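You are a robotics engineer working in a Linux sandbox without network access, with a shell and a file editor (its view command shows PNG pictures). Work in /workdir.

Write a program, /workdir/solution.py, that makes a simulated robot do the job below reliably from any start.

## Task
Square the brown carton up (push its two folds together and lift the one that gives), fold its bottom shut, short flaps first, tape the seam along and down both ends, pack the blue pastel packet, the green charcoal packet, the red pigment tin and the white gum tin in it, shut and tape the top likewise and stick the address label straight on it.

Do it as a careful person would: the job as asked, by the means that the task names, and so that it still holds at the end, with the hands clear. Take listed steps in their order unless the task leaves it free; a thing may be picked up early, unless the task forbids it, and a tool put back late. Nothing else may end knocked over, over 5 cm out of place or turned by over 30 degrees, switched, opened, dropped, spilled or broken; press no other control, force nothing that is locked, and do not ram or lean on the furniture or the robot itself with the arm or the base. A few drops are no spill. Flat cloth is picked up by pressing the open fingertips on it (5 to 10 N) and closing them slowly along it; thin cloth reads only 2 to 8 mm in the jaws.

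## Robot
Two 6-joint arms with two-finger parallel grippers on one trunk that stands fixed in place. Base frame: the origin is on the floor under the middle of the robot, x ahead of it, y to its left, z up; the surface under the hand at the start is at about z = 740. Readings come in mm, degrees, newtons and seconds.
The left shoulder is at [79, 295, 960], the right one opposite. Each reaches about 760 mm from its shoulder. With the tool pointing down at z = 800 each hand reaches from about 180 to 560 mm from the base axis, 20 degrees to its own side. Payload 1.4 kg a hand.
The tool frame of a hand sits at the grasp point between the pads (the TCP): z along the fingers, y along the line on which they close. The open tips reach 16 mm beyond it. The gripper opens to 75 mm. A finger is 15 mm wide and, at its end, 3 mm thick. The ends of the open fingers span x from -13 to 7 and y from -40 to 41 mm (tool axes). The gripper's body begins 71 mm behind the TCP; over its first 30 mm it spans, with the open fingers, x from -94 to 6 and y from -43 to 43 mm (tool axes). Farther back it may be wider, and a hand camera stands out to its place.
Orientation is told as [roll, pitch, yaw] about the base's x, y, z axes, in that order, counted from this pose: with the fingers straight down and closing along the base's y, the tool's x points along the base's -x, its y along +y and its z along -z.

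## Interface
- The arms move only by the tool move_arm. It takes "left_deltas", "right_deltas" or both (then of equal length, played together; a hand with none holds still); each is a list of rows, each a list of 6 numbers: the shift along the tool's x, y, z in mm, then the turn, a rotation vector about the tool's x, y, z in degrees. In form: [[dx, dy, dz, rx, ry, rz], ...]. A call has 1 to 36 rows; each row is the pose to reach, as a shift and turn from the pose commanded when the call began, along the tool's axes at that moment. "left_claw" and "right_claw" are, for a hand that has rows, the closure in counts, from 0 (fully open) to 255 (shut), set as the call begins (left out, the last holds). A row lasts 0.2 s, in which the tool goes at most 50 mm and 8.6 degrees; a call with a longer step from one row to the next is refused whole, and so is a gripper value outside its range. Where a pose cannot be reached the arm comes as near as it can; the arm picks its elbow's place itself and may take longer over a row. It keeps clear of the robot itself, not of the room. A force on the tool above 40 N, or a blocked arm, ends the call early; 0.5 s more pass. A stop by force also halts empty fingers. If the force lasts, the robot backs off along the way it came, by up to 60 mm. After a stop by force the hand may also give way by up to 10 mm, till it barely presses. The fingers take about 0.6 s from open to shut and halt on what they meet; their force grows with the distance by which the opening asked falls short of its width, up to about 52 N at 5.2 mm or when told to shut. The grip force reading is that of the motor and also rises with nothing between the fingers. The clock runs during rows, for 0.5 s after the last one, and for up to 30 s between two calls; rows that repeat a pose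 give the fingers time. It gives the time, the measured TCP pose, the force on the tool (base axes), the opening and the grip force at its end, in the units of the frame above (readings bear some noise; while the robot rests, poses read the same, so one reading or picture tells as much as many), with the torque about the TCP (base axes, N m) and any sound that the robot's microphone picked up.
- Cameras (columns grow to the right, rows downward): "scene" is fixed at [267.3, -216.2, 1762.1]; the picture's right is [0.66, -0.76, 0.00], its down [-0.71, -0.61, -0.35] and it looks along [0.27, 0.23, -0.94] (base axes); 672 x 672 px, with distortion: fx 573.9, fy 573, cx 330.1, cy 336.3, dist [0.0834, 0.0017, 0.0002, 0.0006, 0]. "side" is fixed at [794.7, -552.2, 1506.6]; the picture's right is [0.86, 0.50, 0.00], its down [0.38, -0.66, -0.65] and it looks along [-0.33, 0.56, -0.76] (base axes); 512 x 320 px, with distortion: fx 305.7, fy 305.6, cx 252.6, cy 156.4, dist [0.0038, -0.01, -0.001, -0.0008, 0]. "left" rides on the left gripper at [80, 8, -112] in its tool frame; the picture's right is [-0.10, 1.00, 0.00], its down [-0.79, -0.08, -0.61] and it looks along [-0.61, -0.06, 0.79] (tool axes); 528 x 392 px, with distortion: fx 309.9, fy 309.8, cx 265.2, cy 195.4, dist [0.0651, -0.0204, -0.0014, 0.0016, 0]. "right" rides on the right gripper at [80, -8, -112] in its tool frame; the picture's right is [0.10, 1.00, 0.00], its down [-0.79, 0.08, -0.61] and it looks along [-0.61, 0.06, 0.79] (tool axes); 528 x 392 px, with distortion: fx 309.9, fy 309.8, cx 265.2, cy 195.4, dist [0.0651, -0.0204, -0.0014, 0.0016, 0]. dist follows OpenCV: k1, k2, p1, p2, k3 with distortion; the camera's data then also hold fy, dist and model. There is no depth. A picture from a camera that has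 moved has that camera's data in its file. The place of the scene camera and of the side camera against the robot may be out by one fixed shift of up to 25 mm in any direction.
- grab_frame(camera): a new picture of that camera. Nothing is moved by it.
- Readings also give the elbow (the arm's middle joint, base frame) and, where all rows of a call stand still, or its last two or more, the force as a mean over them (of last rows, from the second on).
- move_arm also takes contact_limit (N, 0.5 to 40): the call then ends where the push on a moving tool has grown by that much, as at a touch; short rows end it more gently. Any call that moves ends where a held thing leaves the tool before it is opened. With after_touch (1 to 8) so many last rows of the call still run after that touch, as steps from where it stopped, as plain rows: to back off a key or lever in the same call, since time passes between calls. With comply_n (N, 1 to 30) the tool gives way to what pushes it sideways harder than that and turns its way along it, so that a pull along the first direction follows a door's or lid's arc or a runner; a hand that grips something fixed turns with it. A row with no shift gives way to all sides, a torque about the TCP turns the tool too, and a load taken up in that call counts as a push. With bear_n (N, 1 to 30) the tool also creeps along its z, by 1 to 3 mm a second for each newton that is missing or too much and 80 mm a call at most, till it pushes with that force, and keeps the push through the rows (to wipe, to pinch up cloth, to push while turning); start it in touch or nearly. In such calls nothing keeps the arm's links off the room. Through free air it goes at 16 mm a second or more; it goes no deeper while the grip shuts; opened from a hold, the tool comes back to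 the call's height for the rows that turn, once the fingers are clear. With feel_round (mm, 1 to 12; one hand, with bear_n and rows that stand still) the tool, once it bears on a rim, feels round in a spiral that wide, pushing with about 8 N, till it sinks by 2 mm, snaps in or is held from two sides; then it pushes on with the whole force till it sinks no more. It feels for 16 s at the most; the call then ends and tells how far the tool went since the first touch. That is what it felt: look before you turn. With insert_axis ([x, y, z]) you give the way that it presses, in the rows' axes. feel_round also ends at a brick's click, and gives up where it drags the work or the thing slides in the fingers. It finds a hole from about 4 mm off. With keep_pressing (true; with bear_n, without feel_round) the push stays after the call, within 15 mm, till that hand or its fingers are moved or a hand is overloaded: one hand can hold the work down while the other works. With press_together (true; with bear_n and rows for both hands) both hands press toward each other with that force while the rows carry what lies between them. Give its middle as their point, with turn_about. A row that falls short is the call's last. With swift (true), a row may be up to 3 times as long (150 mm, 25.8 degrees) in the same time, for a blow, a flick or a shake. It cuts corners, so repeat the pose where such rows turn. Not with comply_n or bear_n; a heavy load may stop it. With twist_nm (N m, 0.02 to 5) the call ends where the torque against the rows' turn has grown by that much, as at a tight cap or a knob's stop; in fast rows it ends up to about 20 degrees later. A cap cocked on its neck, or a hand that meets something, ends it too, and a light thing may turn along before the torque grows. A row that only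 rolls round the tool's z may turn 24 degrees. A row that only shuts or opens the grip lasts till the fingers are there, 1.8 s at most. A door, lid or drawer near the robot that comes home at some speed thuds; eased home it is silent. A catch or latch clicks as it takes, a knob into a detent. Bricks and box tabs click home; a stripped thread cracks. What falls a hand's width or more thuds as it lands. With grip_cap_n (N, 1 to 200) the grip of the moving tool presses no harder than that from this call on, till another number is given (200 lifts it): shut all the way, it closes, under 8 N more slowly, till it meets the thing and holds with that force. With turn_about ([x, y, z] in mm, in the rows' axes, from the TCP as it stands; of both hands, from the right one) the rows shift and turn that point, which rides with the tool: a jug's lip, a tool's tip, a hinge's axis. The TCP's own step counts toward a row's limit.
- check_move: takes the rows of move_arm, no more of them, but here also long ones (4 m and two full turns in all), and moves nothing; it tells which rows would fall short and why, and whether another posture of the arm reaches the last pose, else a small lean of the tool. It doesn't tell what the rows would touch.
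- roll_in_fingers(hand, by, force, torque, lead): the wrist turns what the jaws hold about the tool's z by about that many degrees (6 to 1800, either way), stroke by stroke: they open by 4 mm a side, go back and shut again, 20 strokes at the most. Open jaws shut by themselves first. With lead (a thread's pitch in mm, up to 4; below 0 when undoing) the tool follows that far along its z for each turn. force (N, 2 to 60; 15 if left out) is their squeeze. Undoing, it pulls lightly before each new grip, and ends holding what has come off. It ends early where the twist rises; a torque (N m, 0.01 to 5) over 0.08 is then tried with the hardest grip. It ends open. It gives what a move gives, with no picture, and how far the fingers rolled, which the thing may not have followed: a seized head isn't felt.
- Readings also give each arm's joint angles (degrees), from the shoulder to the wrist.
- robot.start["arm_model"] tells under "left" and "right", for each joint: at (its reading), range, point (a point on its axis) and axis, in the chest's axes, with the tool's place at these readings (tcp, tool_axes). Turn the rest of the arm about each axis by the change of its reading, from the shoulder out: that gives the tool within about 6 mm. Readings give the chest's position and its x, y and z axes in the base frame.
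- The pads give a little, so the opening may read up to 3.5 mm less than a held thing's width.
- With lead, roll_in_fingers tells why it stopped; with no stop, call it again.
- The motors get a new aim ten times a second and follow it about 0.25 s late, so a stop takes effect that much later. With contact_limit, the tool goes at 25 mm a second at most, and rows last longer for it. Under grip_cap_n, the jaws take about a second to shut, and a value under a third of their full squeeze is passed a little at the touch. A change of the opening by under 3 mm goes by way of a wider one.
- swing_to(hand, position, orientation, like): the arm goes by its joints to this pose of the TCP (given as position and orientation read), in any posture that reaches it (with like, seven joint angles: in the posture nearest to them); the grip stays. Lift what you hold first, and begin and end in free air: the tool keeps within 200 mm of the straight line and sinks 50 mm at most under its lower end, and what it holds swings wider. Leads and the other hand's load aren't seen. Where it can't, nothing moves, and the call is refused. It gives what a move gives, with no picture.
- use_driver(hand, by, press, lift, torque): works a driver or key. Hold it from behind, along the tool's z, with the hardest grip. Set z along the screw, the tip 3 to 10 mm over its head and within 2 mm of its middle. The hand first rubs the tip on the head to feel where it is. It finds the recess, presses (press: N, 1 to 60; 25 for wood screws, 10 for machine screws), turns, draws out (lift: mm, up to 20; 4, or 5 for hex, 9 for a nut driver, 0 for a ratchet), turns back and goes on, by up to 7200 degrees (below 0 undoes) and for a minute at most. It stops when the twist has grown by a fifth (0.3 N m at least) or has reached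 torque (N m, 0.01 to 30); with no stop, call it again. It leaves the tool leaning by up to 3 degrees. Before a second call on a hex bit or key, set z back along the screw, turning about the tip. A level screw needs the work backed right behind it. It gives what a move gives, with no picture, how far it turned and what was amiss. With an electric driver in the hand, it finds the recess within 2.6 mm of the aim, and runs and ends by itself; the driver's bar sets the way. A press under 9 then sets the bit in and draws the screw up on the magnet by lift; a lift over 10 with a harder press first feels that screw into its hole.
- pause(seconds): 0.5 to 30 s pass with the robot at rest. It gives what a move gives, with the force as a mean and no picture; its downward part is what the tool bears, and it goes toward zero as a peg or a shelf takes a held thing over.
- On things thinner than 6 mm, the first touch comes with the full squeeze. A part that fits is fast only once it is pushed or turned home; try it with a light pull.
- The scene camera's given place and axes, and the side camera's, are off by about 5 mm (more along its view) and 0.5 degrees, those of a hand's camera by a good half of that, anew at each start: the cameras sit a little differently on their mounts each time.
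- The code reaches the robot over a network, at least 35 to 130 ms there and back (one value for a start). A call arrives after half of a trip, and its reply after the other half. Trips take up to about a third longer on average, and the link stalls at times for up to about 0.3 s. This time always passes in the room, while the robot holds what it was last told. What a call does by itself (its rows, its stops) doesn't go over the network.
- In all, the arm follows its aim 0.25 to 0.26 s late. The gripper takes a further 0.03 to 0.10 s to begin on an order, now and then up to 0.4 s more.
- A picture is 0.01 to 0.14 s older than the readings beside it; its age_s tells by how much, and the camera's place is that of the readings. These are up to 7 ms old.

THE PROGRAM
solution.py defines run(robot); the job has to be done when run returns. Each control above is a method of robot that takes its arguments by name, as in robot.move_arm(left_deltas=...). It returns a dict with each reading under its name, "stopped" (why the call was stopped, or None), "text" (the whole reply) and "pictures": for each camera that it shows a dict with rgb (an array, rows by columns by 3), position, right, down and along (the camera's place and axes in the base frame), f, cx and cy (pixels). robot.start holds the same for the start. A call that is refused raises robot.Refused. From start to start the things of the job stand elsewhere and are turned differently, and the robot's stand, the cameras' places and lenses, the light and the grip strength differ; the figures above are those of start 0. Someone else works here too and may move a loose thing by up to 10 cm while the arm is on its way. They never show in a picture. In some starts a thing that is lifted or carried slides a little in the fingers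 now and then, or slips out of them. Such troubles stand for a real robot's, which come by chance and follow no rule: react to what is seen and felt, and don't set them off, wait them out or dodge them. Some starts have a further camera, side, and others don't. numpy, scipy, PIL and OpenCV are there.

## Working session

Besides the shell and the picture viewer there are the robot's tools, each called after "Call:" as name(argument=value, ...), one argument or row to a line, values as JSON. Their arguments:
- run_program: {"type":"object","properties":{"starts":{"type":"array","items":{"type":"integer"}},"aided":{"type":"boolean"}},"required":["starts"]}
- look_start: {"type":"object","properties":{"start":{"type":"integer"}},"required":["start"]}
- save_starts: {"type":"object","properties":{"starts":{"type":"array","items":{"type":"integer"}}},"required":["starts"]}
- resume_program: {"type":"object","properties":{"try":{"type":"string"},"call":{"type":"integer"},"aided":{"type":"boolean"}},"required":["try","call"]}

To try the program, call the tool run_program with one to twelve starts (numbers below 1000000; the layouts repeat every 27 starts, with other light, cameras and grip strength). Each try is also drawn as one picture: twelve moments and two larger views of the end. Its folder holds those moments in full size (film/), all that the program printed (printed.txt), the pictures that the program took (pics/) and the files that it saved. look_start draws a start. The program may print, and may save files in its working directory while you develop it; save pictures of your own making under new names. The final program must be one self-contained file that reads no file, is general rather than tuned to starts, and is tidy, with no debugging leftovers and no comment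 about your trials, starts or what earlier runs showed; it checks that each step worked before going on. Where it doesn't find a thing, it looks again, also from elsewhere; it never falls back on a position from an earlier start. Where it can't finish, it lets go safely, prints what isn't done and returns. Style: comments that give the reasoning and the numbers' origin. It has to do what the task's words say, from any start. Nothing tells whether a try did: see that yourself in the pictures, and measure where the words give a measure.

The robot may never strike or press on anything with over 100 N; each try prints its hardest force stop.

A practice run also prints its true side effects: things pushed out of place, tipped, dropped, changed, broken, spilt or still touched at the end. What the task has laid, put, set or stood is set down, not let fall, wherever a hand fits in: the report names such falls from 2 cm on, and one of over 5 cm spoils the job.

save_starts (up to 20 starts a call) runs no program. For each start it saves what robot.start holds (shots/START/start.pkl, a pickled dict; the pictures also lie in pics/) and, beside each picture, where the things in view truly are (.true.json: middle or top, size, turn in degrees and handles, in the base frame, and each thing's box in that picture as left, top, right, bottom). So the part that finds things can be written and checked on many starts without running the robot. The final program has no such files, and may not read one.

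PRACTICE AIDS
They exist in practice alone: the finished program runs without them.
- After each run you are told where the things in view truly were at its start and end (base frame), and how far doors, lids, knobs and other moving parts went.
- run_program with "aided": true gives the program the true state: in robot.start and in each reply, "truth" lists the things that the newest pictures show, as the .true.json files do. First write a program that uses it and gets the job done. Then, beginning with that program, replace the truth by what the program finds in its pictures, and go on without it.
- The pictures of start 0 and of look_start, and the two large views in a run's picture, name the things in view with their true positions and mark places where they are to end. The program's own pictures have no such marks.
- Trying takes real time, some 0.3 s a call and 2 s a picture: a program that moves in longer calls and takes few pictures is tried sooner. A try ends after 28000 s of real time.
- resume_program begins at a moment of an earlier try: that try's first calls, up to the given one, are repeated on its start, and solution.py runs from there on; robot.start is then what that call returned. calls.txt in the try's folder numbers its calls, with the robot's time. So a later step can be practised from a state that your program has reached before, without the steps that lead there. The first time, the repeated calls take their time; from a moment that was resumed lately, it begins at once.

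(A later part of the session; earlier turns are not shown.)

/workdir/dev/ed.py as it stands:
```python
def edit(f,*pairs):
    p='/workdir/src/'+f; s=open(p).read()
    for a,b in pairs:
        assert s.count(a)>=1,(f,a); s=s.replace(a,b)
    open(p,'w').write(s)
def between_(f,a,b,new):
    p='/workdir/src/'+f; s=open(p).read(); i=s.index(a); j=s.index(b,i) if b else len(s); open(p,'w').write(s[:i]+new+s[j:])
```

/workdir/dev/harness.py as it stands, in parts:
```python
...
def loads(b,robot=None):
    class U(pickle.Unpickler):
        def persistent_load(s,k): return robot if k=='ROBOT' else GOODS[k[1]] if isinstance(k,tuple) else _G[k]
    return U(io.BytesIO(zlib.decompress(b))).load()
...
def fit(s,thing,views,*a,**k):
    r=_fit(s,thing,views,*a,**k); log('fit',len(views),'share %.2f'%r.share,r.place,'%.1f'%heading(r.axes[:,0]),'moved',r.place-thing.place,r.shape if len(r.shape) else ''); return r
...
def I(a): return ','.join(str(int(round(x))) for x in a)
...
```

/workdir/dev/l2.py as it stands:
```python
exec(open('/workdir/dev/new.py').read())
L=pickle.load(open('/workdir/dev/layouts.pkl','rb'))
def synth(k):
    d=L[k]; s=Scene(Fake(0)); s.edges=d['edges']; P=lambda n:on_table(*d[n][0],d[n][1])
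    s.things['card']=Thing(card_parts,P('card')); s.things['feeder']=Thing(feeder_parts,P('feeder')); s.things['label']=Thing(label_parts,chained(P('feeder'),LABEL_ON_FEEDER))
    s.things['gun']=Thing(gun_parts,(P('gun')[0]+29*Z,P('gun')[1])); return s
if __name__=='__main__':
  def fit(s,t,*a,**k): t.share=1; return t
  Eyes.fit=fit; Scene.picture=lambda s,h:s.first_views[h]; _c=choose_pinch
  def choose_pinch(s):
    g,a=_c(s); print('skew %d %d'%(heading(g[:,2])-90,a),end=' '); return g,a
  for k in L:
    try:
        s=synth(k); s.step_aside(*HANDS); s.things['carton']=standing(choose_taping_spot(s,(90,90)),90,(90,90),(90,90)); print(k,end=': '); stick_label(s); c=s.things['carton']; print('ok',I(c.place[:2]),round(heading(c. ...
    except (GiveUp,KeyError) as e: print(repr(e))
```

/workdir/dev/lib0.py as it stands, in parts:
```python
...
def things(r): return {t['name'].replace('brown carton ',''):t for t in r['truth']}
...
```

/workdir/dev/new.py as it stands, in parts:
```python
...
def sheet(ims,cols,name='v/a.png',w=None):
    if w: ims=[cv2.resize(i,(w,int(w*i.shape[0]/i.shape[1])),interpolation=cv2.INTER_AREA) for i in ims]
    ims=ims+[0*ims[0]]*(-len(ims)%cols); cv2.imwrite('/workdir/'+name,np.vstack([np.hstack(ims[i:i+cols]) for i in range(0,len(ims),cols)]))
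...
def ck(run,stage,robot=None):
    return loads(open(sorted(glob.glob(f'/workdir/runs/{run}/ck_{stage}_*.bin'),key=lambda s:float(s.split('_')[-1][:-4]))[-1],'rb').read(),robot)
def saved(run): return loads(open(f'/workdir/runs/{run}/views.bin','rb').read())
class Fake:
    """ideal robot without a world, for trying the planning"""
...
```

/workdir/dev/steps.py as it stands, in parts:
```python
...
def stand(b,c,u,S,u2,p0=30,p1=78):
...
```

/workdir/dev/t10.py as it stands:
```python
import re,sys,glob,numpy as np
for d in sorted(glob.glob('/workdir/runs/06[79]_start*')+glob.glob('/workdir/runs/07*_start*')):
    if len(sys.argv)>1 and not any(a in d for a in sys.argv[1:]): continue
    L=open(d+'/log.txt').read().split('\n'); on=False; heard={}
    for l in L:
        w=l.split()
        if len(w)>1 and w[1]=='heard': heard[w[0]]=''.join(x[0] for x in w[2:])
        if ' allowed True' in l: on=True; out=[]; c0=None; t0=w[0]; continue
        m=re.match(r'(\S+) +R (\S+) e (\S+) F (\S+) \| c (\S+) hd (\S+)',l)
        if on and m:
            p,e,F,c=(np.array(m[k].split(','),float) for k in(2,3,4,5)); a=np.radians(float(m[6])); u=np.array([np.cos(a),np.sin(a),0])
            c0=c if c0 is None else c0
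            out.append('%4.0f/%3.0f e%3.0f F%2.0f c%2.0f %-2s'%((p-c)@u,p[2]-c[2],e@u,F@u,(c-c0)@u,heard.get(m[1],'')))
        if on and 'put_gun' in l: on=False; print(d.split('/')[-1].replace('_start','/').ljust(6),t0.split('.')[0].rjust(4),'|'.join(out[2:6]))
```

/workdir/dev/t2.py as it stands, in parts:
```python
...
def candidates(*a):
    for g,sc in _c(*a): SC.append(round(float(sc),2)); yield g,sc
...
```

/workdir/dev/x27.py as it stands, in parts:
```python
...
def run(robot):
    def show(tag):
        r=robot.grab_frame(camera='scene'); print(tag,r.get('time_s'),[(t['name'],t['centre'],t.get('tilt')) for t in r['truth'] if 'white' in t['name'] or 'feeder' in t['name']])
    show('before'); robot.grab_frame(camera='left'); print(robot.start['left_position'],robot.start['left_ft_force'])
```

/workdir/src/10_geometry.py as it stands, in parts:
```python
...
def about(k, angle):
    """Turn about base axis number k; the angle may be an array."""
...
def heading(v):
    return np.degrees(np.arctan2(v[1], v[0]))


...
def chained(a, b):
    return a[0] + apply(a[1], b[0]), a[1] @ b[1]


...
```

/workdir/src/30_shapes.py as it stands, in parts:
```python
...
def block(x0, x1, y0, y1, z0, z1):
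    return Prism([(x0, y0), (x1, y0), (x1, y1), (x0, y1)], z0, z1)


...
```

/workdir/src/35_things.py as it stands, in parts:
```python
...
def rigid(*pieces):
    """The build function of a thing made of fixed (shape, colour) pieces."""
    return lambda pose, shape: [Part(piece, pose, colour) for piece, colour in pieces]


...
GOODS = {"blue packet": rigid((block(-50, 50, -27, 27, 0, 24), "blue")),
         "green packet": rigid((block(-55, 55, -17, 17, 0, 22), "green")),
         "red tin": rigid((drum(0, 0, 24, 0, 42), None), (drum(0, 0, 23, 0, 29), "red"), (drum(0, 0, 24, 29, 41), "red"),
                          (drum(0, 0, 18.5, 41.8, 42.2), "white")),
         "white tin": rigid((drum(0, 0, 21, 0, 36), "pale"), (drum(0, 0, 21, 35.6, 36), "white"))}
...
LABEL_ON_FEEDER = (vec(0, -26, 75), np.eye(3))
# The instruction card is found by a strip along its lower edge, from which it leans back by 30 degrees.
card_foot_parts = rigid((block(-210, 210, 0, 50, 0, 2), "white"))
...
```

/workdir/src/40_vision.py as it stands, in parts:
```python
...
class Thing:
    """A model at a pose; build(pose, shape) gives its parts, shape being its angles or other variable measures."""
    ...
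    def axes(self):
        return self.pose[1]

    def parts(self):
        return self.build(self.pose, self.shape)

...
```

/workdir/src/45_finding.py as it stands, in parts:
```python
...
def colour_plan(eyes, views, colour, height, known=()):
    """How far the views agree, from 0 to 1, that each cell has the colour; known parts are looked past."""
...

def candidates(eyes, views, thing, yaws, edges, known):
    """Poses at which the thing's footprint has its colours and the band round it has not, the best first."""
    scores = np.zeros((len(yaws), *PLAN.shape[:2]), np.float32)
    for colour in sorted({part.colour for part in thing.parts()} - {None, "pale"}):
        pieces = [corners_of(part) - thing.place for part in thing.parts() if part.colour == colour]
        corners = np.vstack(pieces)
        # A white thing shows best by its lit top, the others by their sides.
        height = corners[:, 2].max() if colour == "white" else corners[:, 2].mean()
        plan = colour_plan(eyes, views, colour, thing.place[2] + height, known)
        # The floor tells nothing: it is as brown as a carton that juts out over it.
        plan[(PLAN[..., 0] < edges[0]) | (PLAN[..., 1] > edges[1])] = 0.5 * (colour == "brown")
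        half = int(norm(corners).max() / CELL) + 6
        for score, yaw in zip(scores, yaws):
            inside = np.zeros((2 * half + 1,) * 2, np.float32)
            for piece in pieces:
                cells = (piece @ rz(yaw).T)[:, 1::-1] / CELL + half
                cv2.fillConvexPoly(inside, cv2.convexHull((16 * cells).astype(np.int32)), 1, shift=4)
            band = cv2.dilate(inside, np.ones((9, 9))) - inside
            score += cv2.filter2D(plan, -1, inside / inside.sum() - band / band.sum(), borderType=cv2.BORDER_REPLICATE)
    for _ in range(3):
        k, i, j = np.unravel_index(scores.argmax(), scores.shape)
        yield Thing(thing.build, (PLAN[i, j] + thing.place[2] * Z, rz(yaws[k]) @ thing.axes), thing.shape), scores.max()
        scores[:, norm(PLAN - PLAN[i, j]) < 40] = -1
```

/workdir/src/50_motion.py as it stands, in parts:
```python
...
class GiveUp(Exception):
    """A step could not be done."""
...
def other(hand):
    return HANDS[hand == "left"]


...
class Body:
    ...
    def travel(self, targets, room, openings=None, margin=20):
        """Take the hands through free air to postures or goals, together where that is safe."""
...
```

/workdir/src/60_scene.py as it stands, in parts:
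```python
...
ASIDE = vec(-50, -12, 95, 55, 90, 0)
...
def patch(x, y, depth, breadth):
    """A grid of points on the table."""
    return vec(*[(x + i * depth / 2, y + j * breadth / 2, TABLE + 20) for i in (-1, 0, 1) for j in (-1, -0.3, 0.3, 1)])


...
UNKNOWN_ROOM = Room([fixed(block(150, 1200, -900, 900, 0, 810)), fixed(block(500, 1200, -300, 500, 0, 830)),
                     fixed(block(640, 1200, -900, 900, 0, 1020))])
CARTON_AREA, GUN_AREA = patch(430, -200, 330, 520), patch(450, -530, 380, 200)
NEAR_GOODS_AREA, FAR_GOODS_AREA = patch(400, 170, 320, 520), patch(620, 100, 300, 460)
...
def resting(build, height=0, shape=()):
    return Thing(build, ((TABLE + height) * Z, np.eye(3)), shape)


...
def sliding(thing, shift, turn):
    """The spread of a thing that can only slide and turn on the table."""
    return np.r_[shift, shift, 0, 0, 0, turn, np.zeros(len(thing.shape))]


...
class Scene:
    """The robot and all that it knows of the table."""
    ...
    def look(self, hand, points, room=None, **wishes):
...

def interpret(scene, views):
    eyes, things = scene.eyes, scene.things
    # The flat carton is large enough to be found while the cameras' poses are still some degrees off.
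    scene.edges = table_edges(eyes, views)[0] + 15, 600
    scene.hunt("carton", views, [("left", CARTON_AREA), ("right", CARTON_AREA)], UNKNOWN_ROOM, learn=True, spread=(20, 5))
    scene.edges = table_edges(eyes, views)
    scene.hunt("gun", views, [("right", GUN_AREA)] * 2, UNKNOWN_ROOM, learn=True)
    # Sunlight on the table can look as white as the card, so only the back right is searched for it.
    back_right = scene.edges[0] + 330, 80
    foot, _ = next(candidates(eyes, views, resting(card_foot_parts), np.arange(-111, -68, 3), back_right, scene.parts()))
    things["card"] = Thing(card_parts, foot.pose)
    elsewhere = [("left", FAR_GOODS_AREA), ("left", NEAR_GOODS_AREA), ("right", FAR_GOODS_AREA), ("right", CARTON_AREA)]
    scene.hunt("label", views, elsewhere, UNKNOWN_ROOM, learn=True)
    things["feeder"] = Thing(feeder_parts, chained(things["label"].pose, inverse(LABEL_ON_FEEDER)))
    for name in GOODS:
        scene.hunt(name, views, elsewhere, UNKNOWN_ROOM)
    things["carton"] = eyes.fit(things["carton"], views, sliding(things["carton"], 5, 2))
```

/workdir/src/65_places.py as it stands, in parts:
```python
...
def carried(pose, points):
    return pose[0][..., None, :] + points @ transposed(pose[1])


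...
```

```bash
cd /workdir && cat > dev/t15.py <<'E'
exec(open('/workdir/dev/new.py').read())
from multiprocessing import Pool
face=lambda pose,shape:[Part(block(-210,210,0,2,0,305),chained(pose,(ORIGIN,about(0,-30))),'white')]
def job(run):
    s=ck(run,'00',Fake(0)); V,T=saved(run); t=T.get('carton leaflet'); f=T['label feeder']; off=(s.things['feeder'].place-f['centre'])*vec(1,1,0)
    t0=float(glob.glob(f'/workdir/runs/{run}/ck_00_*')[0].split('_')[-1][:-4]); views=[loads(b)[0] for tt,n,b in V if tt<=t0+.1][-18:]
    known=s.things['carton'].parts()+s.things['gun'].parts(); out=run[4:]; t1=time.time()
    for g,sc in candidates(s.eyes, views, resting(card_foot_parts), np.arange(-111, -68, 3), (s.edges[0] + 330, 80), known):
        r=s.eyes.fit(Thing(face,g.pose),views,sliding(g,20,3),least=.3)
        e=lambda th:I((carried(th.pose,vec(0,96,0))[0]-t['centre']-off)[:2])+'/%d'%(heading(th.axes[:,0])-t['yaw'])
        out+=' | %.2f %s > %s %.2f %.0f'%(sc,e(g),e(r),r.share,r.support)
    if run in('069_start8','071_start27'): cv2.imwrite(f'/workdir/v/p{run}.png',255*colour_plan(s.eyes,views,'white',742,known)[::-1,::-1])
    return out+' %.0fs'%(time.time()-t1)
for o in Pool(2).map(job,['069_start8','071_start27','069_start23','067_start23','067_start19','067_start20','071_start31','069_start5']): print(o)
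sheet([cv2.imread(f'/workdir/v/p{r}.png') for r in('069_start8','071_start27')],2,w=600)
E
python dev/t15.py
```

```text
start8 | 0.16 5,-7/0 > 3,-3/0 0.64 36 | 0.15 -48,323/18 > -48,323/18 0.00 -79 | 0.14 -37,287/21 > -37,287/21 0.00 -76 2s
start27 | 0.25 -4,77/-1 > -5,86/0 0.33 -1 | 0.24 0,-7/-1 > -1,-2/0 0.61 96 | 0.22 -8,137/-1 > -10,156/0 0.31 -11 4s
start23 | 0.19 -2,-1/0 > 0,-1/0 0.69 52 | 0.19 6,66/-3 > 6,58/0 0.32 -3 | 0.18 14,114/-3 > 12,115/0 0.23 -24 2s
start23 | 0.18 4,67/-3 > 2,58/-1 0.31 -5 | 0.18 -8,-1/-3 > -5,-2/-1 0.69 50 | 0.18 8,107/-3 > 8,107/-1 0.23 -21 2s
start19 | 0.15 -8,-5/-3 > -7,-6/-1 0.55 38 | 0.13 -17,219/9 > -10,208/7 0.18 -42 | 0.13 -8,253/3 > -1,210/-2 0.26 -18 2s
start20 | 0.33 -5,-4/0 > -4,-2/0 0.68 97 | 0.26 -1,-44/0 > -4,-4/-1 0.68 97 | 0.25 -13,84/0 > -11,85/0 0.34 1 2s
start31 | 0.28 -5,1/0 > -3,-2/0 0.58 79 | 0.26 7,89/0 > 8,84/0 0.30 -12 | 0.25 -2,37/-2 > -3,-1/0 0.58 79 3s
start5 | 0.16 8,3/1 > 2,-1/0 0.41 17 | 0.13 24,99/1 > 22,109/0 0.25 -18 | 0.13 32,151/1 > 30,151/0 0.25 -19 2s[ WARN:0@2.347] global loadsave.cpp:1063 imwrite_ Unsupported depth image for selected encoder is fallbacked to CV_8U.
[ WARN:0@4.357] global loadsave.cpp:1063 imwrite_ Unsupported depth image for selected encoder is fallbacked to CV_8U.
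```

View /workdir/v/a.png

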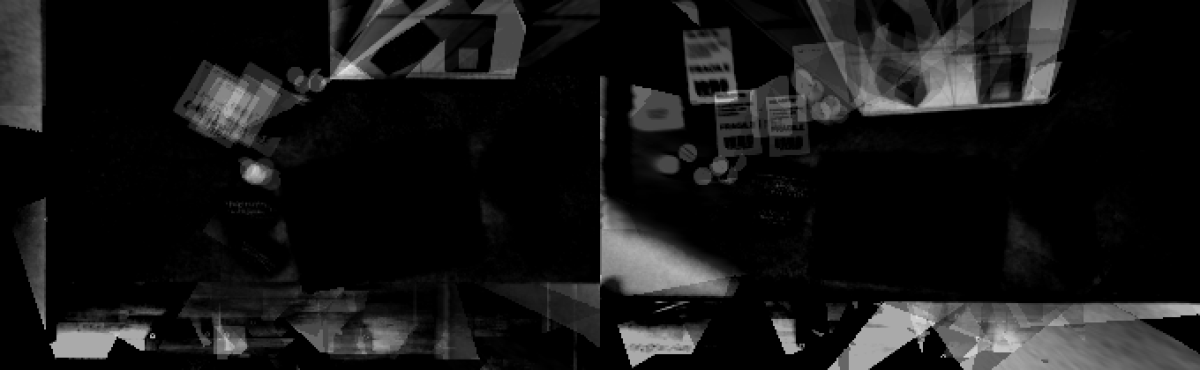

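```bash
cd /workdir && python - <<'E'
exec(open('/workdir/dev/ed.py').read())
between_('35_things.py','# The instruction card is found',None,'''# The instruction card, from the middle of its lower edge: a strip along that edge, its face, and with room for its stand.
card_foot_parts = rigid((block(-210, 210, 0, 50, 0, 2), "white"))


def card_face_parts(pose, shape):
    return [Part(block(-210, 210, 0, 2, 0, 305), chained(pose, (ORIGIN, about(0, -30))), "white")]


def card_parts(pose, shape):
    return [Part(block(-213, 213, -3, 30, 0, 305), card_face_parts(pose, shape)[0].pose, None)]
''')
edit('45_finding.py',('def candidates(eyes, views, thing, yaws, edges, known):','def candidates(eyes, views, thing, yaws, edges, known, count=3):'),('    for _ in range(3):\n        k, i, j','    for _ in range(count):\n        k, i, j'))
edit('60_scene.py',('''    # Sunlight on the table can look as white as the card, so only the back right is searched for it.
    back_right = scene.edges[0] + 330, 80
    foot, _ = next(candidates(eyes, views, resting(card_foot_parts), np.arange(-111, -68, 3), back_right, scene.parts()))
    things["card"] = Thing(card_parts, foot.pose)
''','''    things["card"] = find_card(scene, views)
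'''),
('''def interpret(scene, views):''','''def find_card(scene, views):
    """The instruction card, which is only an obstacle.  Sunlight can look as white, so the back right alone is searched."""
    back_right, yaws = (scene.edges[0] + 330, 80), np.arange(-111, -68, 3)
    for hand in (*HANDS[::-1], None):
        feet = candidates(scene.eyes, views, resting(card_foot_parts), yaws, back_right, scene.parts(), 6)
        fits = [scene.eyes.fit(Thing(card_face_parts, foot.pose), views, sliding(foot, 20, 3), least=0.3) for foot, _ in feet]
        found = max(fits, key=lambda fit: fit.share)
        if found.share > 0.38 or not hand:
            return Thing(card_parts, found.pose)
        scene.body.travel({other(hand): ASIDE}, UNKNOWN_ROOM)
        views.append(scene.look(hand, CARD_AREA, UNKNOWN_ROOM, distances=(330, 520), unlike=views))


def interpret(scene, views):'''),
('''CARTON_AREA, GUN_AREA = patch(430, -200, 330, 520), patch(450, -530, 380, 200)''','''CARTON_AREA, GUN_AREA, CARD_AREA = patch(430, -200, 330, 520), patch(450, -530, 380, 200), patch(720, -260, 160, 640)'''))
E
cat > dev/t16.py <<'E'
exec(open('/workdir/dev/new.py').read())
from multiprocessing import Pool
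_c=candidates
def job(a):
    global candidates
    run,t0=a; V,T=saved(run); SC=[]
    def candidates(*a):
        for g,sc in _c(*a): SC.append(round(float(sc),2)); yield g,sc
    t0=t0 or [tt for tt,n,b in V if 'survey' in n][15]
    views=list(ck(run,'00',Fake(0)).first_views.values())+[loads(b)[0] for tt,n,b in V if tt<=t0+.1][-16:]
    s=Scene(Fake(0)); s.look=lambda *a,**kw:(_ for _ in ()).throw(GiveUp('needs look')); s.body.travel=lambda *a,**kw:None
    try:
        interpret(s,views); t=T['carton leaflet']; off=(s.things['feeder'].place-T['label feeder']['centre'])*vec(1,1,0)
        return run,I((carried(s.things['card'].pose,vec(0,96,0))[0]-t['centre']-off)[:2]),round(heading(s.things['card'].axes[:,0])-t['yaw']),SC[-4:],[(n[:3],round(float(s.things[n].share),2)) for n in GOODS]
    except GiveUp as e: return run,SC[-6:],e,list(s.things)
R=sys.argv[1:] or [d.split('/')[-1] for d in sorted(glob.glob('/workdir/runs/06[79]_start*')+glob.glob('/workdir/runs/071_start*'))]
for o in Pool(2).map(job,[(r,0) for r in R]): print(*o)
E
time python dev/t16.py
```

```text
067_start16 8,0 1 [0.63, 0.7, 0.95, 0.72] [('blu', 0.79), ('gre', 0.81), ('red', 0.69), ('whi', 0.79)]
067_start18 4,-2 0 [0.67, 0.77, 1.06, 0.67] [('blu', 0.82), ('gre', 0.75), ('red', 0.67), ('whi', 0.73)]
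067_start19 -5,-7 -2 [0.62, 0.75, 0.91, 0.62] [('blu', 0.83), ('gre', 0.71), ('red', 0.67), ('whi', 0.77)]
067_start20 -5,-3 -1 [0.65, 0.75, 0.83, 0.7] [('blu', 0.72), ('gre', 0.72), ('red', 0.61), ('whi', 0.82)]
067_start21 -7,-1 -1 [0.63, 0.68, 0.98, 0.75] [('blu', 0.77), ('gre', 0.57), ('red', 0.64), ('whi', 0.78)]
067_start22 6,-2 1 [0.66, 0.69, 0.96, 0.72] [('blu', 0.81), ('gre', 0.71), ('red', 0.62), ('whi', 0.7)]
067_start23 -5,-2 -1 [0.64, 0.73, 0.97, 0.73] [('blu', 0.78), ('gre', 0.78), ('red', 0.66), ('whi', 0.77)]
067_start5 1,1 0 [0.63, 0.73, 1.0, 0.74] [('blu', 0.74), ('gre', 0.76), ('red', 0.61), ('whi', 0.75)]
069_start1 1,-1 0 [0.62, 0.76, 0.92, 0.73] [('blu', 0.77), ('gre', 0.76), ('red', 0.63), ('whi', 0.76)]
069_start11 4,-4 0 [0.67, 0.71, 0.96, 0.75] [('blu', 0.8), ('gre', 0.72), ('red', 0.6), ('whi', 0.79)]
069_start14 1,-3 -1 [0.68, 0.72, 1.06, 0.74] [('blu', 0.74), ('gre', 0.7), ('red', 0.65), ('whi', 0.79)]
069_start22 6,2 1 [0.66, 0.69, 0.95, 0.74] [('blu', 0.81), ('gre', 0.71), ('red', 0.62), ('whi', 0.7)]
069_start23 -1,-1 0 [0.65, 0.72, 0.93, 0.75] [('blu', 0.81), ('gre', 0.78), ('red', 0.66), ('whi', 0.78)]
069_start5 1,-4 0 [0.63, 0.73, 1.02, 0.73] [('blu', 0.75), ('gre', 0.74), ('red', 0.61), ('whi', 0.77)]
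069_start7 3,0 0 [0.63, 0.68, 0.89, 0.68] [('blu', 0.82), ('gre', 0.75), ('red', 0.59), ('whi', 0.82)]
069_start8 3,-1 0 [0.67, 0.79, 1.02, 0.76] [('blu', 0.8), ('gre', 0.76), ('red', 0.54), ('whi', 0.76)]
071_start27 -3,-3 0 [0.62, 0.73, 0.96, 0.46] [('blu', 0.72), ('gre', 0.73), ('red', 0.64), ('whi', 0.61)]
071_start29 2,-4 0 [0.6, 0.75, 0.93, 0.72] [('blu', 0.72), ('gre', 0.66), ('red', 0.64), ('whi', 0.78)]
071_start30 4,-3 0 [0.58, 0.66, 1.05, 0.74] [('blu', 0.8), ('gre', 0.7), ('red', 0.65), ('whi', 0.79)]
071_start31 -5,-4 -1 [0.63, 0.7, 1.07, 0.52] [('blu', 0.84), ('gre', 0.8), ('red', 0.68), ('whi', 0.8)]
071_start44 2,-2 0 [0.71, 0.8, 0.84, 0.52] [('blu', 0.83), ('gre', 0.78), ('red', 0.6), ('whi', 0.66)]
071_start51 8,-1 1 [0.67, 0.74, 0.98, 0.69] [('blu', 0.75), ('gre', 0.76), ('red', 0.68), ('whi', 0.77)]
071_start52 4,4 0 [0.64, 0.69, 1.05, 0.68] [('blu', 0.82), ('gre', 0.73), ('red', 0.69), ('whi', 0.75)]
071_start53 3,3 0 [0.66, 0.75, 1.0, 0.73] [('blu', 0.72), ('gre', 0.71), ('red', 0.62), ('whi', 0.76)]
real	3m19.943s
user	6m32.233s
sys	0m0.490s
```

```bash
cd /workdir && cat > dev/t17.py <<'E'
import re,sys,glob,numpy as np
for d in sorted(glob.glob('/workdir/runs/0[67]*_start*')):
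    if not any(a in d for a in sys.argv[1:]): continue
    L=open(d+'/log.txt').read().split('\n'); heard={}; out=[]
    for l in L:
        w=l.split()
        if len(w)>1 and w[1]=='heard': heard[w[0]]=''.join(x[0] for x in w[2:])
        m=re.match(r'(\S+) +R (\S+) e (\S+) F (\S+) L .*\| c (\S+) hd (\S+)',l)
        if m:
            p,e,F,c=(np.array(m[k].split(','),float) for k in(2,3,4,5)); a=np.radians(float(m[6])); u=np.array([np.cos(a),np.sin(a),0])
            out.append('%4.0f/%3.0f e%3.0f,%3.0f F%2.0f,%3.0f %-1s'%((p-c)@u,p[2]-c[2],e@u,e[2],F@u,F[2],heard.get(m[1],'')[:1]))
        elif out and len(w)>1 and w[1]!='heard': print(d.split('/')[-1].replace('_start','/').ljust(6),'|'.join(out[2:])); out=[]
E
python dev/t17.py 071; python dev/t10.py 071; cat dev/t3.py
```

```text
071/29  135/ 43 e -2,  1 F-4, -3 r| 118/ 73 e  1,  4 F-1, -4 r| 118/ 63 e 13, -3 F-0, -8  | -13/ 62 e  5, -5 F-0, -9 r
071/29  134/ 44 e -2,  0 F-5, -3 r| 115/ 73 e -1,  2 F 0, -3  | 107/ 64 e  3, -4 F 0, -8 r| -17/ 62 e  1, -6 F 0, -8 r
071/30  136/ 39 e -2, -3 F-5, -2 r| 120/ 70 e  2,  1 F 0, -2 r| 115/ 59 e 10, -7 F-0, -8  | -10/ 59 e  7, -8 F-1, -7 r
071/31  152/ 38 e -2, -5 F-5, -1 r| 129/ 67 e -4, -2 F 0, -3  | 131/ 60 e 11, -6 F 0, -6 r|   6/ 60 e  9, -6 F-1, -8 r
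071/31  149/ 35 e -2, -9 F-5, -2 r| 128/ 65 e -2, -6 F-1, -3  | 129/ 59 e 11, -9 F 0, -7 r|  11/ 59 e 15, -9 F-1, -8 r
071/44  140/ 40 e -2, -2 F-5, -1 r| 117/ 74 e -3,  4 F-1, -3  | 118/ 57 e  9,-10 F-1, -6 r|  -4/ 57 e  9,-10 F-1, -6 r
071/44  140/ 35 e -1, -8 F-4, -1 r| 122/ 67 e  2, -2 F-1, -3  | 122/ 55 e 14,-11 F-1, -6 r|  -2/ 55 e 14,-11 F-1, -6 r
071/44  137/ 44 e -3,  0 F-5, -3 r| 121/ 73 e  1,  2 F-1, -3  | 119/ 58 e 11,-10 F-1, -8 r|  -6/ 59 e  9, -9 F-1, -7 r
071/51  135/ 41 e -4, -1 F-5, -3 r| 118/ 69 e  1,  0 F 0, -3  | 135/ 43 e 29,-23 F-1, -4 r
071/51  135/ 37 e -1, -6 F-4, -2 r| 117/ 67 e  2, -3 F-1, -3  | 116/ 58 e 13, -8 F 0, -8 r|  -9/ 56 e  9,-10 F-1, -8 r
071/51  134/ 42 e -3, -2 F-5, -3 r| 117/ 72 e -1,  1 F-1, -3  | 115/ 60 e 10, -8 F 0, -8 r| -11/ 59 e  7, -9 F 0, -7 r
071/52  130/ 40 e -3, -2 F-4, -2 r| 113/ 69 e  1,  0 F 0, -3 r| 112/ 60 e 12, -6 F 0, -8  | -18/ 57 e  5,-10 F 0, -8 r
071/52  131/ 41 e -2, -3 F-4, -2 r| 115/ 71 e  2,  0 F-1, -3  | 111/ 59 e 10, -9 F-0, -7 r| -12/ 58 e 10,-10 F-0, -8 r
071/53  127/ 38 e -1, -5 F-4, -2 r| 107/ 68 e -0, -1 F 0, -3 r| 105/ 56 e  8,-10 F 0, -8  | -19/ 56 e  8,-11 F 0, -6 r
071/53  129/ 42 e -1, -2 F-5, -3 r| 106/ 73 e -3,  1 F-0, -2 r| 105/ 57 e  7,-11 F-1, -7  | -17/ 55 e  9,-13 F-1, -9 r
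071/29  506 -141/ 41 e -1 F-0 c 0 r |-127/ 43 e  9 F 5 c 0   |-125/ 40 e  4 F 6 c 0   |-126/  5 e  3 F 6 c 0 r 
071/29 1022 -145/ 40 e -3 F-0 c 0 r |-126/ 46 e 11 F 6 c 0   |-125/ 42 e  4 F 7 c 0 r |-124/  8 e  3 F 6 c 0 r 
071/30  427 -132/ 45 e  4 F-2 c 0 r |-123/ 41 e  6 F 6 c 0 r |-124/ 38 e  3 F 7 c 0   |-124/  8 e  2 F 3 c 0 r 
071/31  556 -124/ 42 e  2 F-1 c-1 r |-112/ 42 e  8 F 5 c-1   |-113/ 40 e  3 F 7 c-1   |-113/  6 e  3 F 7 c 0 r 
071/31 1071 -122/ 43 e  3 F-1 c 0 r |-113/ 43 e  7 F 6 c 0 r |-113/ 40 e  3 F 7 c 0   |-113/  7 e  3 F 7 c 0 r 
071/44  507 -138/ 45 e -3 F-0 c 0   |-101/ 60 e 28 F 3 c 0 r | -61/ 60 e 43 F 2 c 0 s | -15/ 59 e 50 F 2 c 0 r 
071/44  649 -136/ 42 e  1 F-2 c 0   |-116/ 53 e 14 F 4 c 0   |-114/ 53 e  6 F 5 c 0 r | -66/ 59 e 49 F 2 c-1 r 
071/44 1199 -135/ 43 e -1 F-1 c 0   |-117/ 52 e 11 F 6 c 0 r |-116/ 53 e  4 F 7 c 0   |-117/ 52 e  2 F 7 c 0   
071/51  610 -142/ 37 e  1 F-1 c 0 r |-125/ 46 e 12 F 6 c 0   |-125/ 40 e  4 F 7 c 0 r |-126/  9 e  2 F 6 c 1 r 
071/51 1158 -139/ 42 e  1 F-1 c 0 r |-121/ 55 e 13 F 6 c 0 r |-122/ 55 e  3 F 9 c 0   |-122/ 55 e  2 F 5 c 0   
071/52  461 -140/ 41 e  1 F-0 c 0 r |-126/ 46 e 10 F 5 c 0 r |-126/ 44 e  4 F 7 c 0   |-128/ 11 e  1 F 7 c 1 r 
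071/52 1098 -138/ 43 e  2 F-1 c 0   |-127/ 45 e  8 F 5 c 0 r |-126/ 41 e  5 F 6 c 0   |-126/ 10 e  3 F 6 c 0 r 
071/53  503 -145/ 38 e -1 F-1 c 0 r |-125/ 42 e 13 F 6 c 0 r |-124/ 39 e  4 F 6 c 0   |-124/ 10 e  3 F 7 c 0 r 
071/53 1023 -144/ 40 e -1 F-1 c 0   |-123/ 47 e 14 F 4 c 0 r |-122/ 43 e  4 F 6 c 0   |-122/ 10 e  3 F 7 c 0 r 
__name__='x'; exec(open('/workdir/dev/l2.py').read())
def info(s,spot,lower):
    c=standing(spot,90,lower,(90,90)); s.things['carton']=c; g=holding_gun(s.body.arms['right'],TAPING_GRASP)
    m=[g.joints(*roller_goal(c.pose,k,TAPING_GRASP)[:2]) for k in (RollerKey(170,105,-2,0,0),RollerKey(175,60,-15,0,0),*FIRST_HALF,*SECOND_HALF,CUT,CLEAR)]
    h='ok' if next(side_holds(s,TAPING_GRASP),None) else 'NONE'
    return I([*spot[0][:2],heading(spot[1][:,0])])+' m '+I([x[1] for x in m])+' '+h
import multiprocessing as mp
def one(k):
    s=synth(k); s.things.pop('gun'); o=[]
    for lower in ((0,0),(90,90)):
        try: o.append(info(s,choose_taping_spot(s,lower),lower))
        except GiveUp as e: o.append(str(e))
    s=synth(k); s.things['carton']=resting(lying_carton_parts,0,[2]+[0]*8)
    spots = on_table(*grid(np.arange(380, 500, 6.0), np.arange(-160, 30, 8.0), np.arange(-100, -69, 3.0)))
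    m=squaring_merit(s,spots); i=m.argmax()
    print(k,round(s.edges[0]),' | '.join(o),'| sq',I([*spots[0][i][:2],heading(spots[1][i][:,0])]),'%.1f'%m[i],flush=True)
for k in L: one(k)
```

```bash
cd /workdir && wc -l src/*.py && cat src/87_taping.py
```

```text
    12 src/00_head.py
    96 src/10_geometry.py
   161 src/20_arm.py
    42 src/30_shapes.py
    77 src/35_things.py
   310 src/40_vision.py
    68 src/45_finding.py
   382 src/50_motion.py
    58 src/55_choosing.py
   212 src/60_scene.py
    66 src/65_places.py
   193 src/70_goods.py
   178 src/75_opening.py
   152 src/80_folding.py
   129 src/85_gun.py
   182 src/87_taping.py
    66 src/90_packing.py
   174 src/92_label.py
   134 src/95_run.py
  2692 total


# ---------------------------------------------------------------- taping

NOSE_DOWN = np.array([-Z, X, -Y]).T
# The roller's way round the carton: its place along the seam and over the carton's middle, the lean of the gun's
# handle toward the left end, and its push along the seam and up.  It has a radius of 12 mm and lays the tape where it
# presses with over 3 N.  The arm is too soft to follow an edge, so each push fades out toward a place just round it.
RollerKey = namedtuple("RollerKey", "along height lean push lift")
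FIRST_HALF = [RollerKey(*key) for key in ((160, 10, -20, 0, 0), (141, 3, -20, 0, 0), (135.5, 2, -20, -5, 0),
                                          (135.5, 42, -15, -5, 0), (115, 69, -10, 0, 0), (103, 66, -8, 0, -6.5),
                                          (-20, 66, 0, 0, -6.5))]
SECOND_HALF = [RollerKey(*key) for key in ((-60, 66, 22, 0, -6), (-92, 66, 46, 0, -5.5), (-141, 36, 50, 0, 0),
                                           (-135.5, 35, 50, 4.5, 0), (-135.5, 30, 50, 4.5, 0), (-135.5, 2, 50, 4.5, -1))]
# Tipped back up, the gun brings its blade on to the tape.
CUT, CLEAR = RollerKey(-135.5, 2, 28, 3, 0), RollerKey(-165, 10, 42, 0, 0)
# Where the left fingertips hold the flaps down: astride the seam, and then on the far flap alone.
ON_SEAM, HOLDING_PUSH, SIDE_PUSH = vec(-80, 0, HEIGHT / 2 + BOARD), 15, vec(-3, 0, -16)


def roller_goal(pose, key, grasp):
    """The right hand's goal for a key of the roller's way, with the carton at a pose."""
    place, axes = chained(pose, (vec(key.along, 0, key.height), about(1, -key.lean) @ NOSE_DOWN @ grasp[1]))
    return Goal(place, axes, pose[1] @ vec(key.push, 0, key.lift))


def seam_holds(pose):
    return [chained(pose, (ON_SEAM, about(1, -lean) @ DOWN)) for lean in (36, 30, 42, 24, 50)]


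def choose_taping_spot(scene, lower):
    """Where the right hand can lead the gun along the whole seam while the left one holds the carton."""
    x, y, yaw = grid(np.arange(370, 540, 10.0), np.arange(-170, 20, 15.0), np.arange(-50, -25, 4.0))
    spots, arms = on_table(x, y, yaw), scene.body.arms
    poses, others = standing(spots, 90, lower, (90, 90)).pose, scene.parts("carton", "gun", *GOODS)
    gunner, room = holding_gun(copy(arms["right"]), TAPING_GRASP), Room(others, Room.CLOSE_GUARD)
    rolling = np.min([ease(gunner, *roller_goal(poses, key, TAPING_GRASP)[:2], room, HANDLE)
                      for key in (*FIRST_HALF[::2], *SECOND_HALF[1::4], CUT, CLEAR)], 0)
    holding = np.max([ease(arms["left"], *hold, Room(others), 75) for hold in seam_holds(poses)], 0)
    outline = carried(spots, FOOTPRINT)
    spare = np.minimum(free_plan([corners_of(part) for part in others])(outline).min(-1) - 30,
                       outline[..., 0].min(-1) - scene.edges[0] + 30)
    # Near the middle, both hands also reach the long flaps and the end walls well.
    liking = -((x - 420) / 130) ** 2 - ((y + 70) / 80) ** 2 - ((yaw + 40) / 22) ** 2
    k = best_of(2 * rolling + holding + np.minimum(spare, 0) / 8 + liking, "tape the carton")
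    return spots[0][k], spots[1][k]


def side_holds(scene, grasp):
    """Goals at which the shut left fingertips press on the far flap, clear of the gun's further way.

    The best comes first; each further one leaves more room between the right hand and the left arm.
    """
    left, right, pose = *scene.body.arms.values(), scene.things["carton"].pose
    postures = np.array([right.joints(*roller_goal(pose, key, grasp)[:2])[0] for key in (FIRST_HALF[-1], *SECOND_HALF, CUT)])
    gunners, wrists = [right.balls(q) for q in postures], right.chain(postures)
    (axes, liking), alongs = cone(-Z, 76, 4000), np.arange(-90, 40, 30)
    places = carried(pose, vec(*[(along, 65, ON_SEAM[2]) for along in alongs]))
    # Held down near its middle, the carton is the least apt to turn.
    scores = np.array([ease(left, place, axes, scene.room(), touching=True) + liking / 2 - abs(along) / 150
                       for place, along in zip(places, alongs)])
    elbow_room = np.zeros(scores.shape)
    for place, score, room in zip(places, scores, elbow_room):
        able = np.isfinite(score)
        q, raised = (left.joints(place + up * Z, axes[able])[0] for up in (0, 25))
        down = left.balls(q, 0)
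        gaps = np.min([ball_gap(left.balls(raised, 0), gunners[0]), *[ball_gap(down, gunner) for gunner in gunners]], 0)
        room[able] = cdist(left.chain(q).points[:, 2], wrists.place + wrists.axes @ vec(-44, 0, -81)).min(1)
        # The robot keeps a hand some 170 mm from the other arm's elbow.
        score[able] += np.where(gaps > 8, np.minimum(gaps / 12, 3) + np.minimum(room[able] - 200, 0) / 20, -np.inf)
    while np.isfinite(scores).any():
        i, k = best_of(scores, "hold the carton beside the gun")
        yield Goal(places[i], axes[k], pose[1] @ SIDE_PUSH)
        scores[elbow_room < elbow_room[i, k] + 10] = -np.inf


def tape_seam(scene):
    """Run tape up the right end, along the seam and down the left end, and cut it."""
    body, arm = scene.body, scene.body.arms["right"]
    fetch_gun(scene)

    def roller(*keys):
        return [roller_goal(scene.things["carton"].pose, key, grasp) for key in keys]

    def roll(key, hold=None):
        """Go on to a key.  Gives the roller's place in the carton's axes."""
        goals = {"right": roller(key)[0]}
        if hold:
            # The left hand takes up much of the roller's push, which the table's friction alone would barely hold.
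            goals["left"] = hold._replace(force=hold.force - goals["right"].force * vec(0.6, 0.6, 0.5))
        body.move(goals, step=8, rows=4)
        scene.check_hold("right")
        carton, inward = scene.things["carton"], np.sign(key.push)
        place = carried(inverse(carton.pose), body.pose("right")[0])[0]
        # The roller feels where an end wall really is.
        further = max(0, (place[0] - key.along) * inward - 3) * inward
        scene.things["carton"] = carton.changed(np.r_[further * carton.axes[:, 0], np.zeros(12)])
        return place

    def check_on_seam(place):
        if abs(place[1]) > 18 or abs(place[2] - FIRST_HALF[-1].height) > 14:
            raise GiveUp("the roller is not on the seam")

    def let_go(hold):
        body.move({"left": [Goal(hold.place + 5 * Z), Goal(hold.place + 40 * Z)]}, rows=2)

    grasp = TAPING_GRASP
    body.travel({"right": roller(RollerKey(170, 105, -2, 0, 0))[0]}, scene.room())
    scene.check_hold("right")
    grasp = true_grasp(scene)
    scene.in_hand["right"] = scene.in_hand["right"]._replace(grasp=grasp)
    holding_gun(arm, grasp)
    if norm(pose_step(TAPING_GRASP, grasp)[3:]) > 10:
        raise GiveUp("the gun has turned in the fingers")
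    carton = see_carton(scene, hands=("left", "left"))

    holds = seam_holds(carton.pose)
    hold = Goal(*holds[best_of([ease(body.arms["left"], place[None], axes[None], scene.room("carton"), 75)[0]
                                for place, axes in holds], "hold the seam")[0]], -HOLDING_PUSH * Z)
    body.travel({"left": Goal(hold.place + 80 * Z, hold.axes)}, scene.room(), {"left": 75})
    body.settle("left")
    scene.carton_doubts = [carton, folded(carton, LONG, 90)]
    body.move({"left": [Goal(hold.place + 42 * Z), Goal(hold.place + 20 * Z, None, -5 * Z), hold]}, rows=3)
    scene.things["carton"] = scene.carton_doubts[-1]

    body.move({"right": roller(RollerKey(175, 60, -15, 0, 0), FIRST_HALF[0])}, step=15)
    body.settle("right")
    body.heard.clear()
    for key in FIRST_HALF[1:]:
        place = roll(key, hold)
        if key.lift:
            check_on_seam(place)

    # While the roller keeps the flaps down, the left hand looks at the carton again and gets out of the gun's way.
    let_go(hold)
    carton = see_carton(scene, 8, 0, 0, ("left",))
    scene.carton_doubts = [carton]
    check_on_seam(carried(inverse(carton.pose), body.pose("right")[0])[0])
    body.grip("left", 0)
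    for hold in side_holds(scene, grasp):
        body.travel({"left": Goal(hold.place + 25 * Z, hold.axes)}, scene.room())
        body.move({"left": [Goal(hold.place + 4 * Z), hold]}, rows=3)
        if body.allowed("right", roller(*SECOND_HALF, CUT, CLEAR)):
            break
        let_go(hold)
    else:
        hold = None
        scene.step_aside("left")
    for key in SECOND_HALF:
        roll(key)
    for lean in (CUT.lean, CUT.lean - 10, CUT.lean - 20):
        if "snap" not in body.heard:
            roll(CUT._replace(lean=lean))
    roll(CLEAR)
    if hold:
        let_go(hold)
    put_gun_back(scene)


def tape_shows(scene, hand):
    """Whether tape lies along that hand's half of the seam and down its end: it is more orange than the board beside it."""
    carton, s, views = scene.things["carton"], SIDE[hand], []
    points = vec(*[(s * along, 0, HEIGHT / 2 + BOARD) for along in range(5, 116, 10)],
                 *[(s * (LENGTH / 2 + BOARD), 0, HEIGHT / 2 - down) for down in range(6, 27, 4)])
    on_top, (taped, bare) = np.arange(len(points)) < 12, np.zeros((2, len(points)), bool)
    # Aimed low and a little into the end wall, the camera has to come round to face it.
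    aims = carried(carton.pose, points - np.outer(~on_top, vec(8 * s, 0, 30)))
    scene.step_aside(other(hand))
    for _ in range(5):
        views.append(view := scene.look(hand, aims[~taped], distances=(220, 360), unlike=views))
        found, camera = scene.eyes.fit(carton, [view], sliding(carton, 4, 2)), scene.eyes.camera(view)
        pixels, depth = view.project(camera, carried(found.pose, points[:, None] + np.outer(np.arange(-54, 55, 9), Y)))
        warm = np.where(view.shows(pixels, depth), tones(view.sample(view.image, pixels)[..., :3])[1], np.nan)
        # The tape is 48 mm wide, so it covers the seam well with its middle up to 18 mm to either side.
        stands_out = np.array([warm[:, k - 1:k + 2].min(1) - (warm[:, k - 4] + warm[:, k + 4]) / 2 for k in range(4, 9)])
        facing = unit(carried(inverse(found.pose), camera[0])[0] - points[-1])[0] * s
        # Its redness stands out by about 0.5 in the light, and by much less on a wall in the shade.
        taped |= (stands_out > np.where(on_top, 0.2, 0.06)).any(0) & (on_top | (facing > 0.15))
        bare = (bare | on_top | np.isfinite(stands_out).all(0) & (facing > 0.3)) & ~taped
        if min(taped[on_top].mean(), taped[~on_top].mean()) > 0.8:
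            break
    return bare[on_top].mean() < 0.2 and bare[~on_top].mean() < 0.6
```

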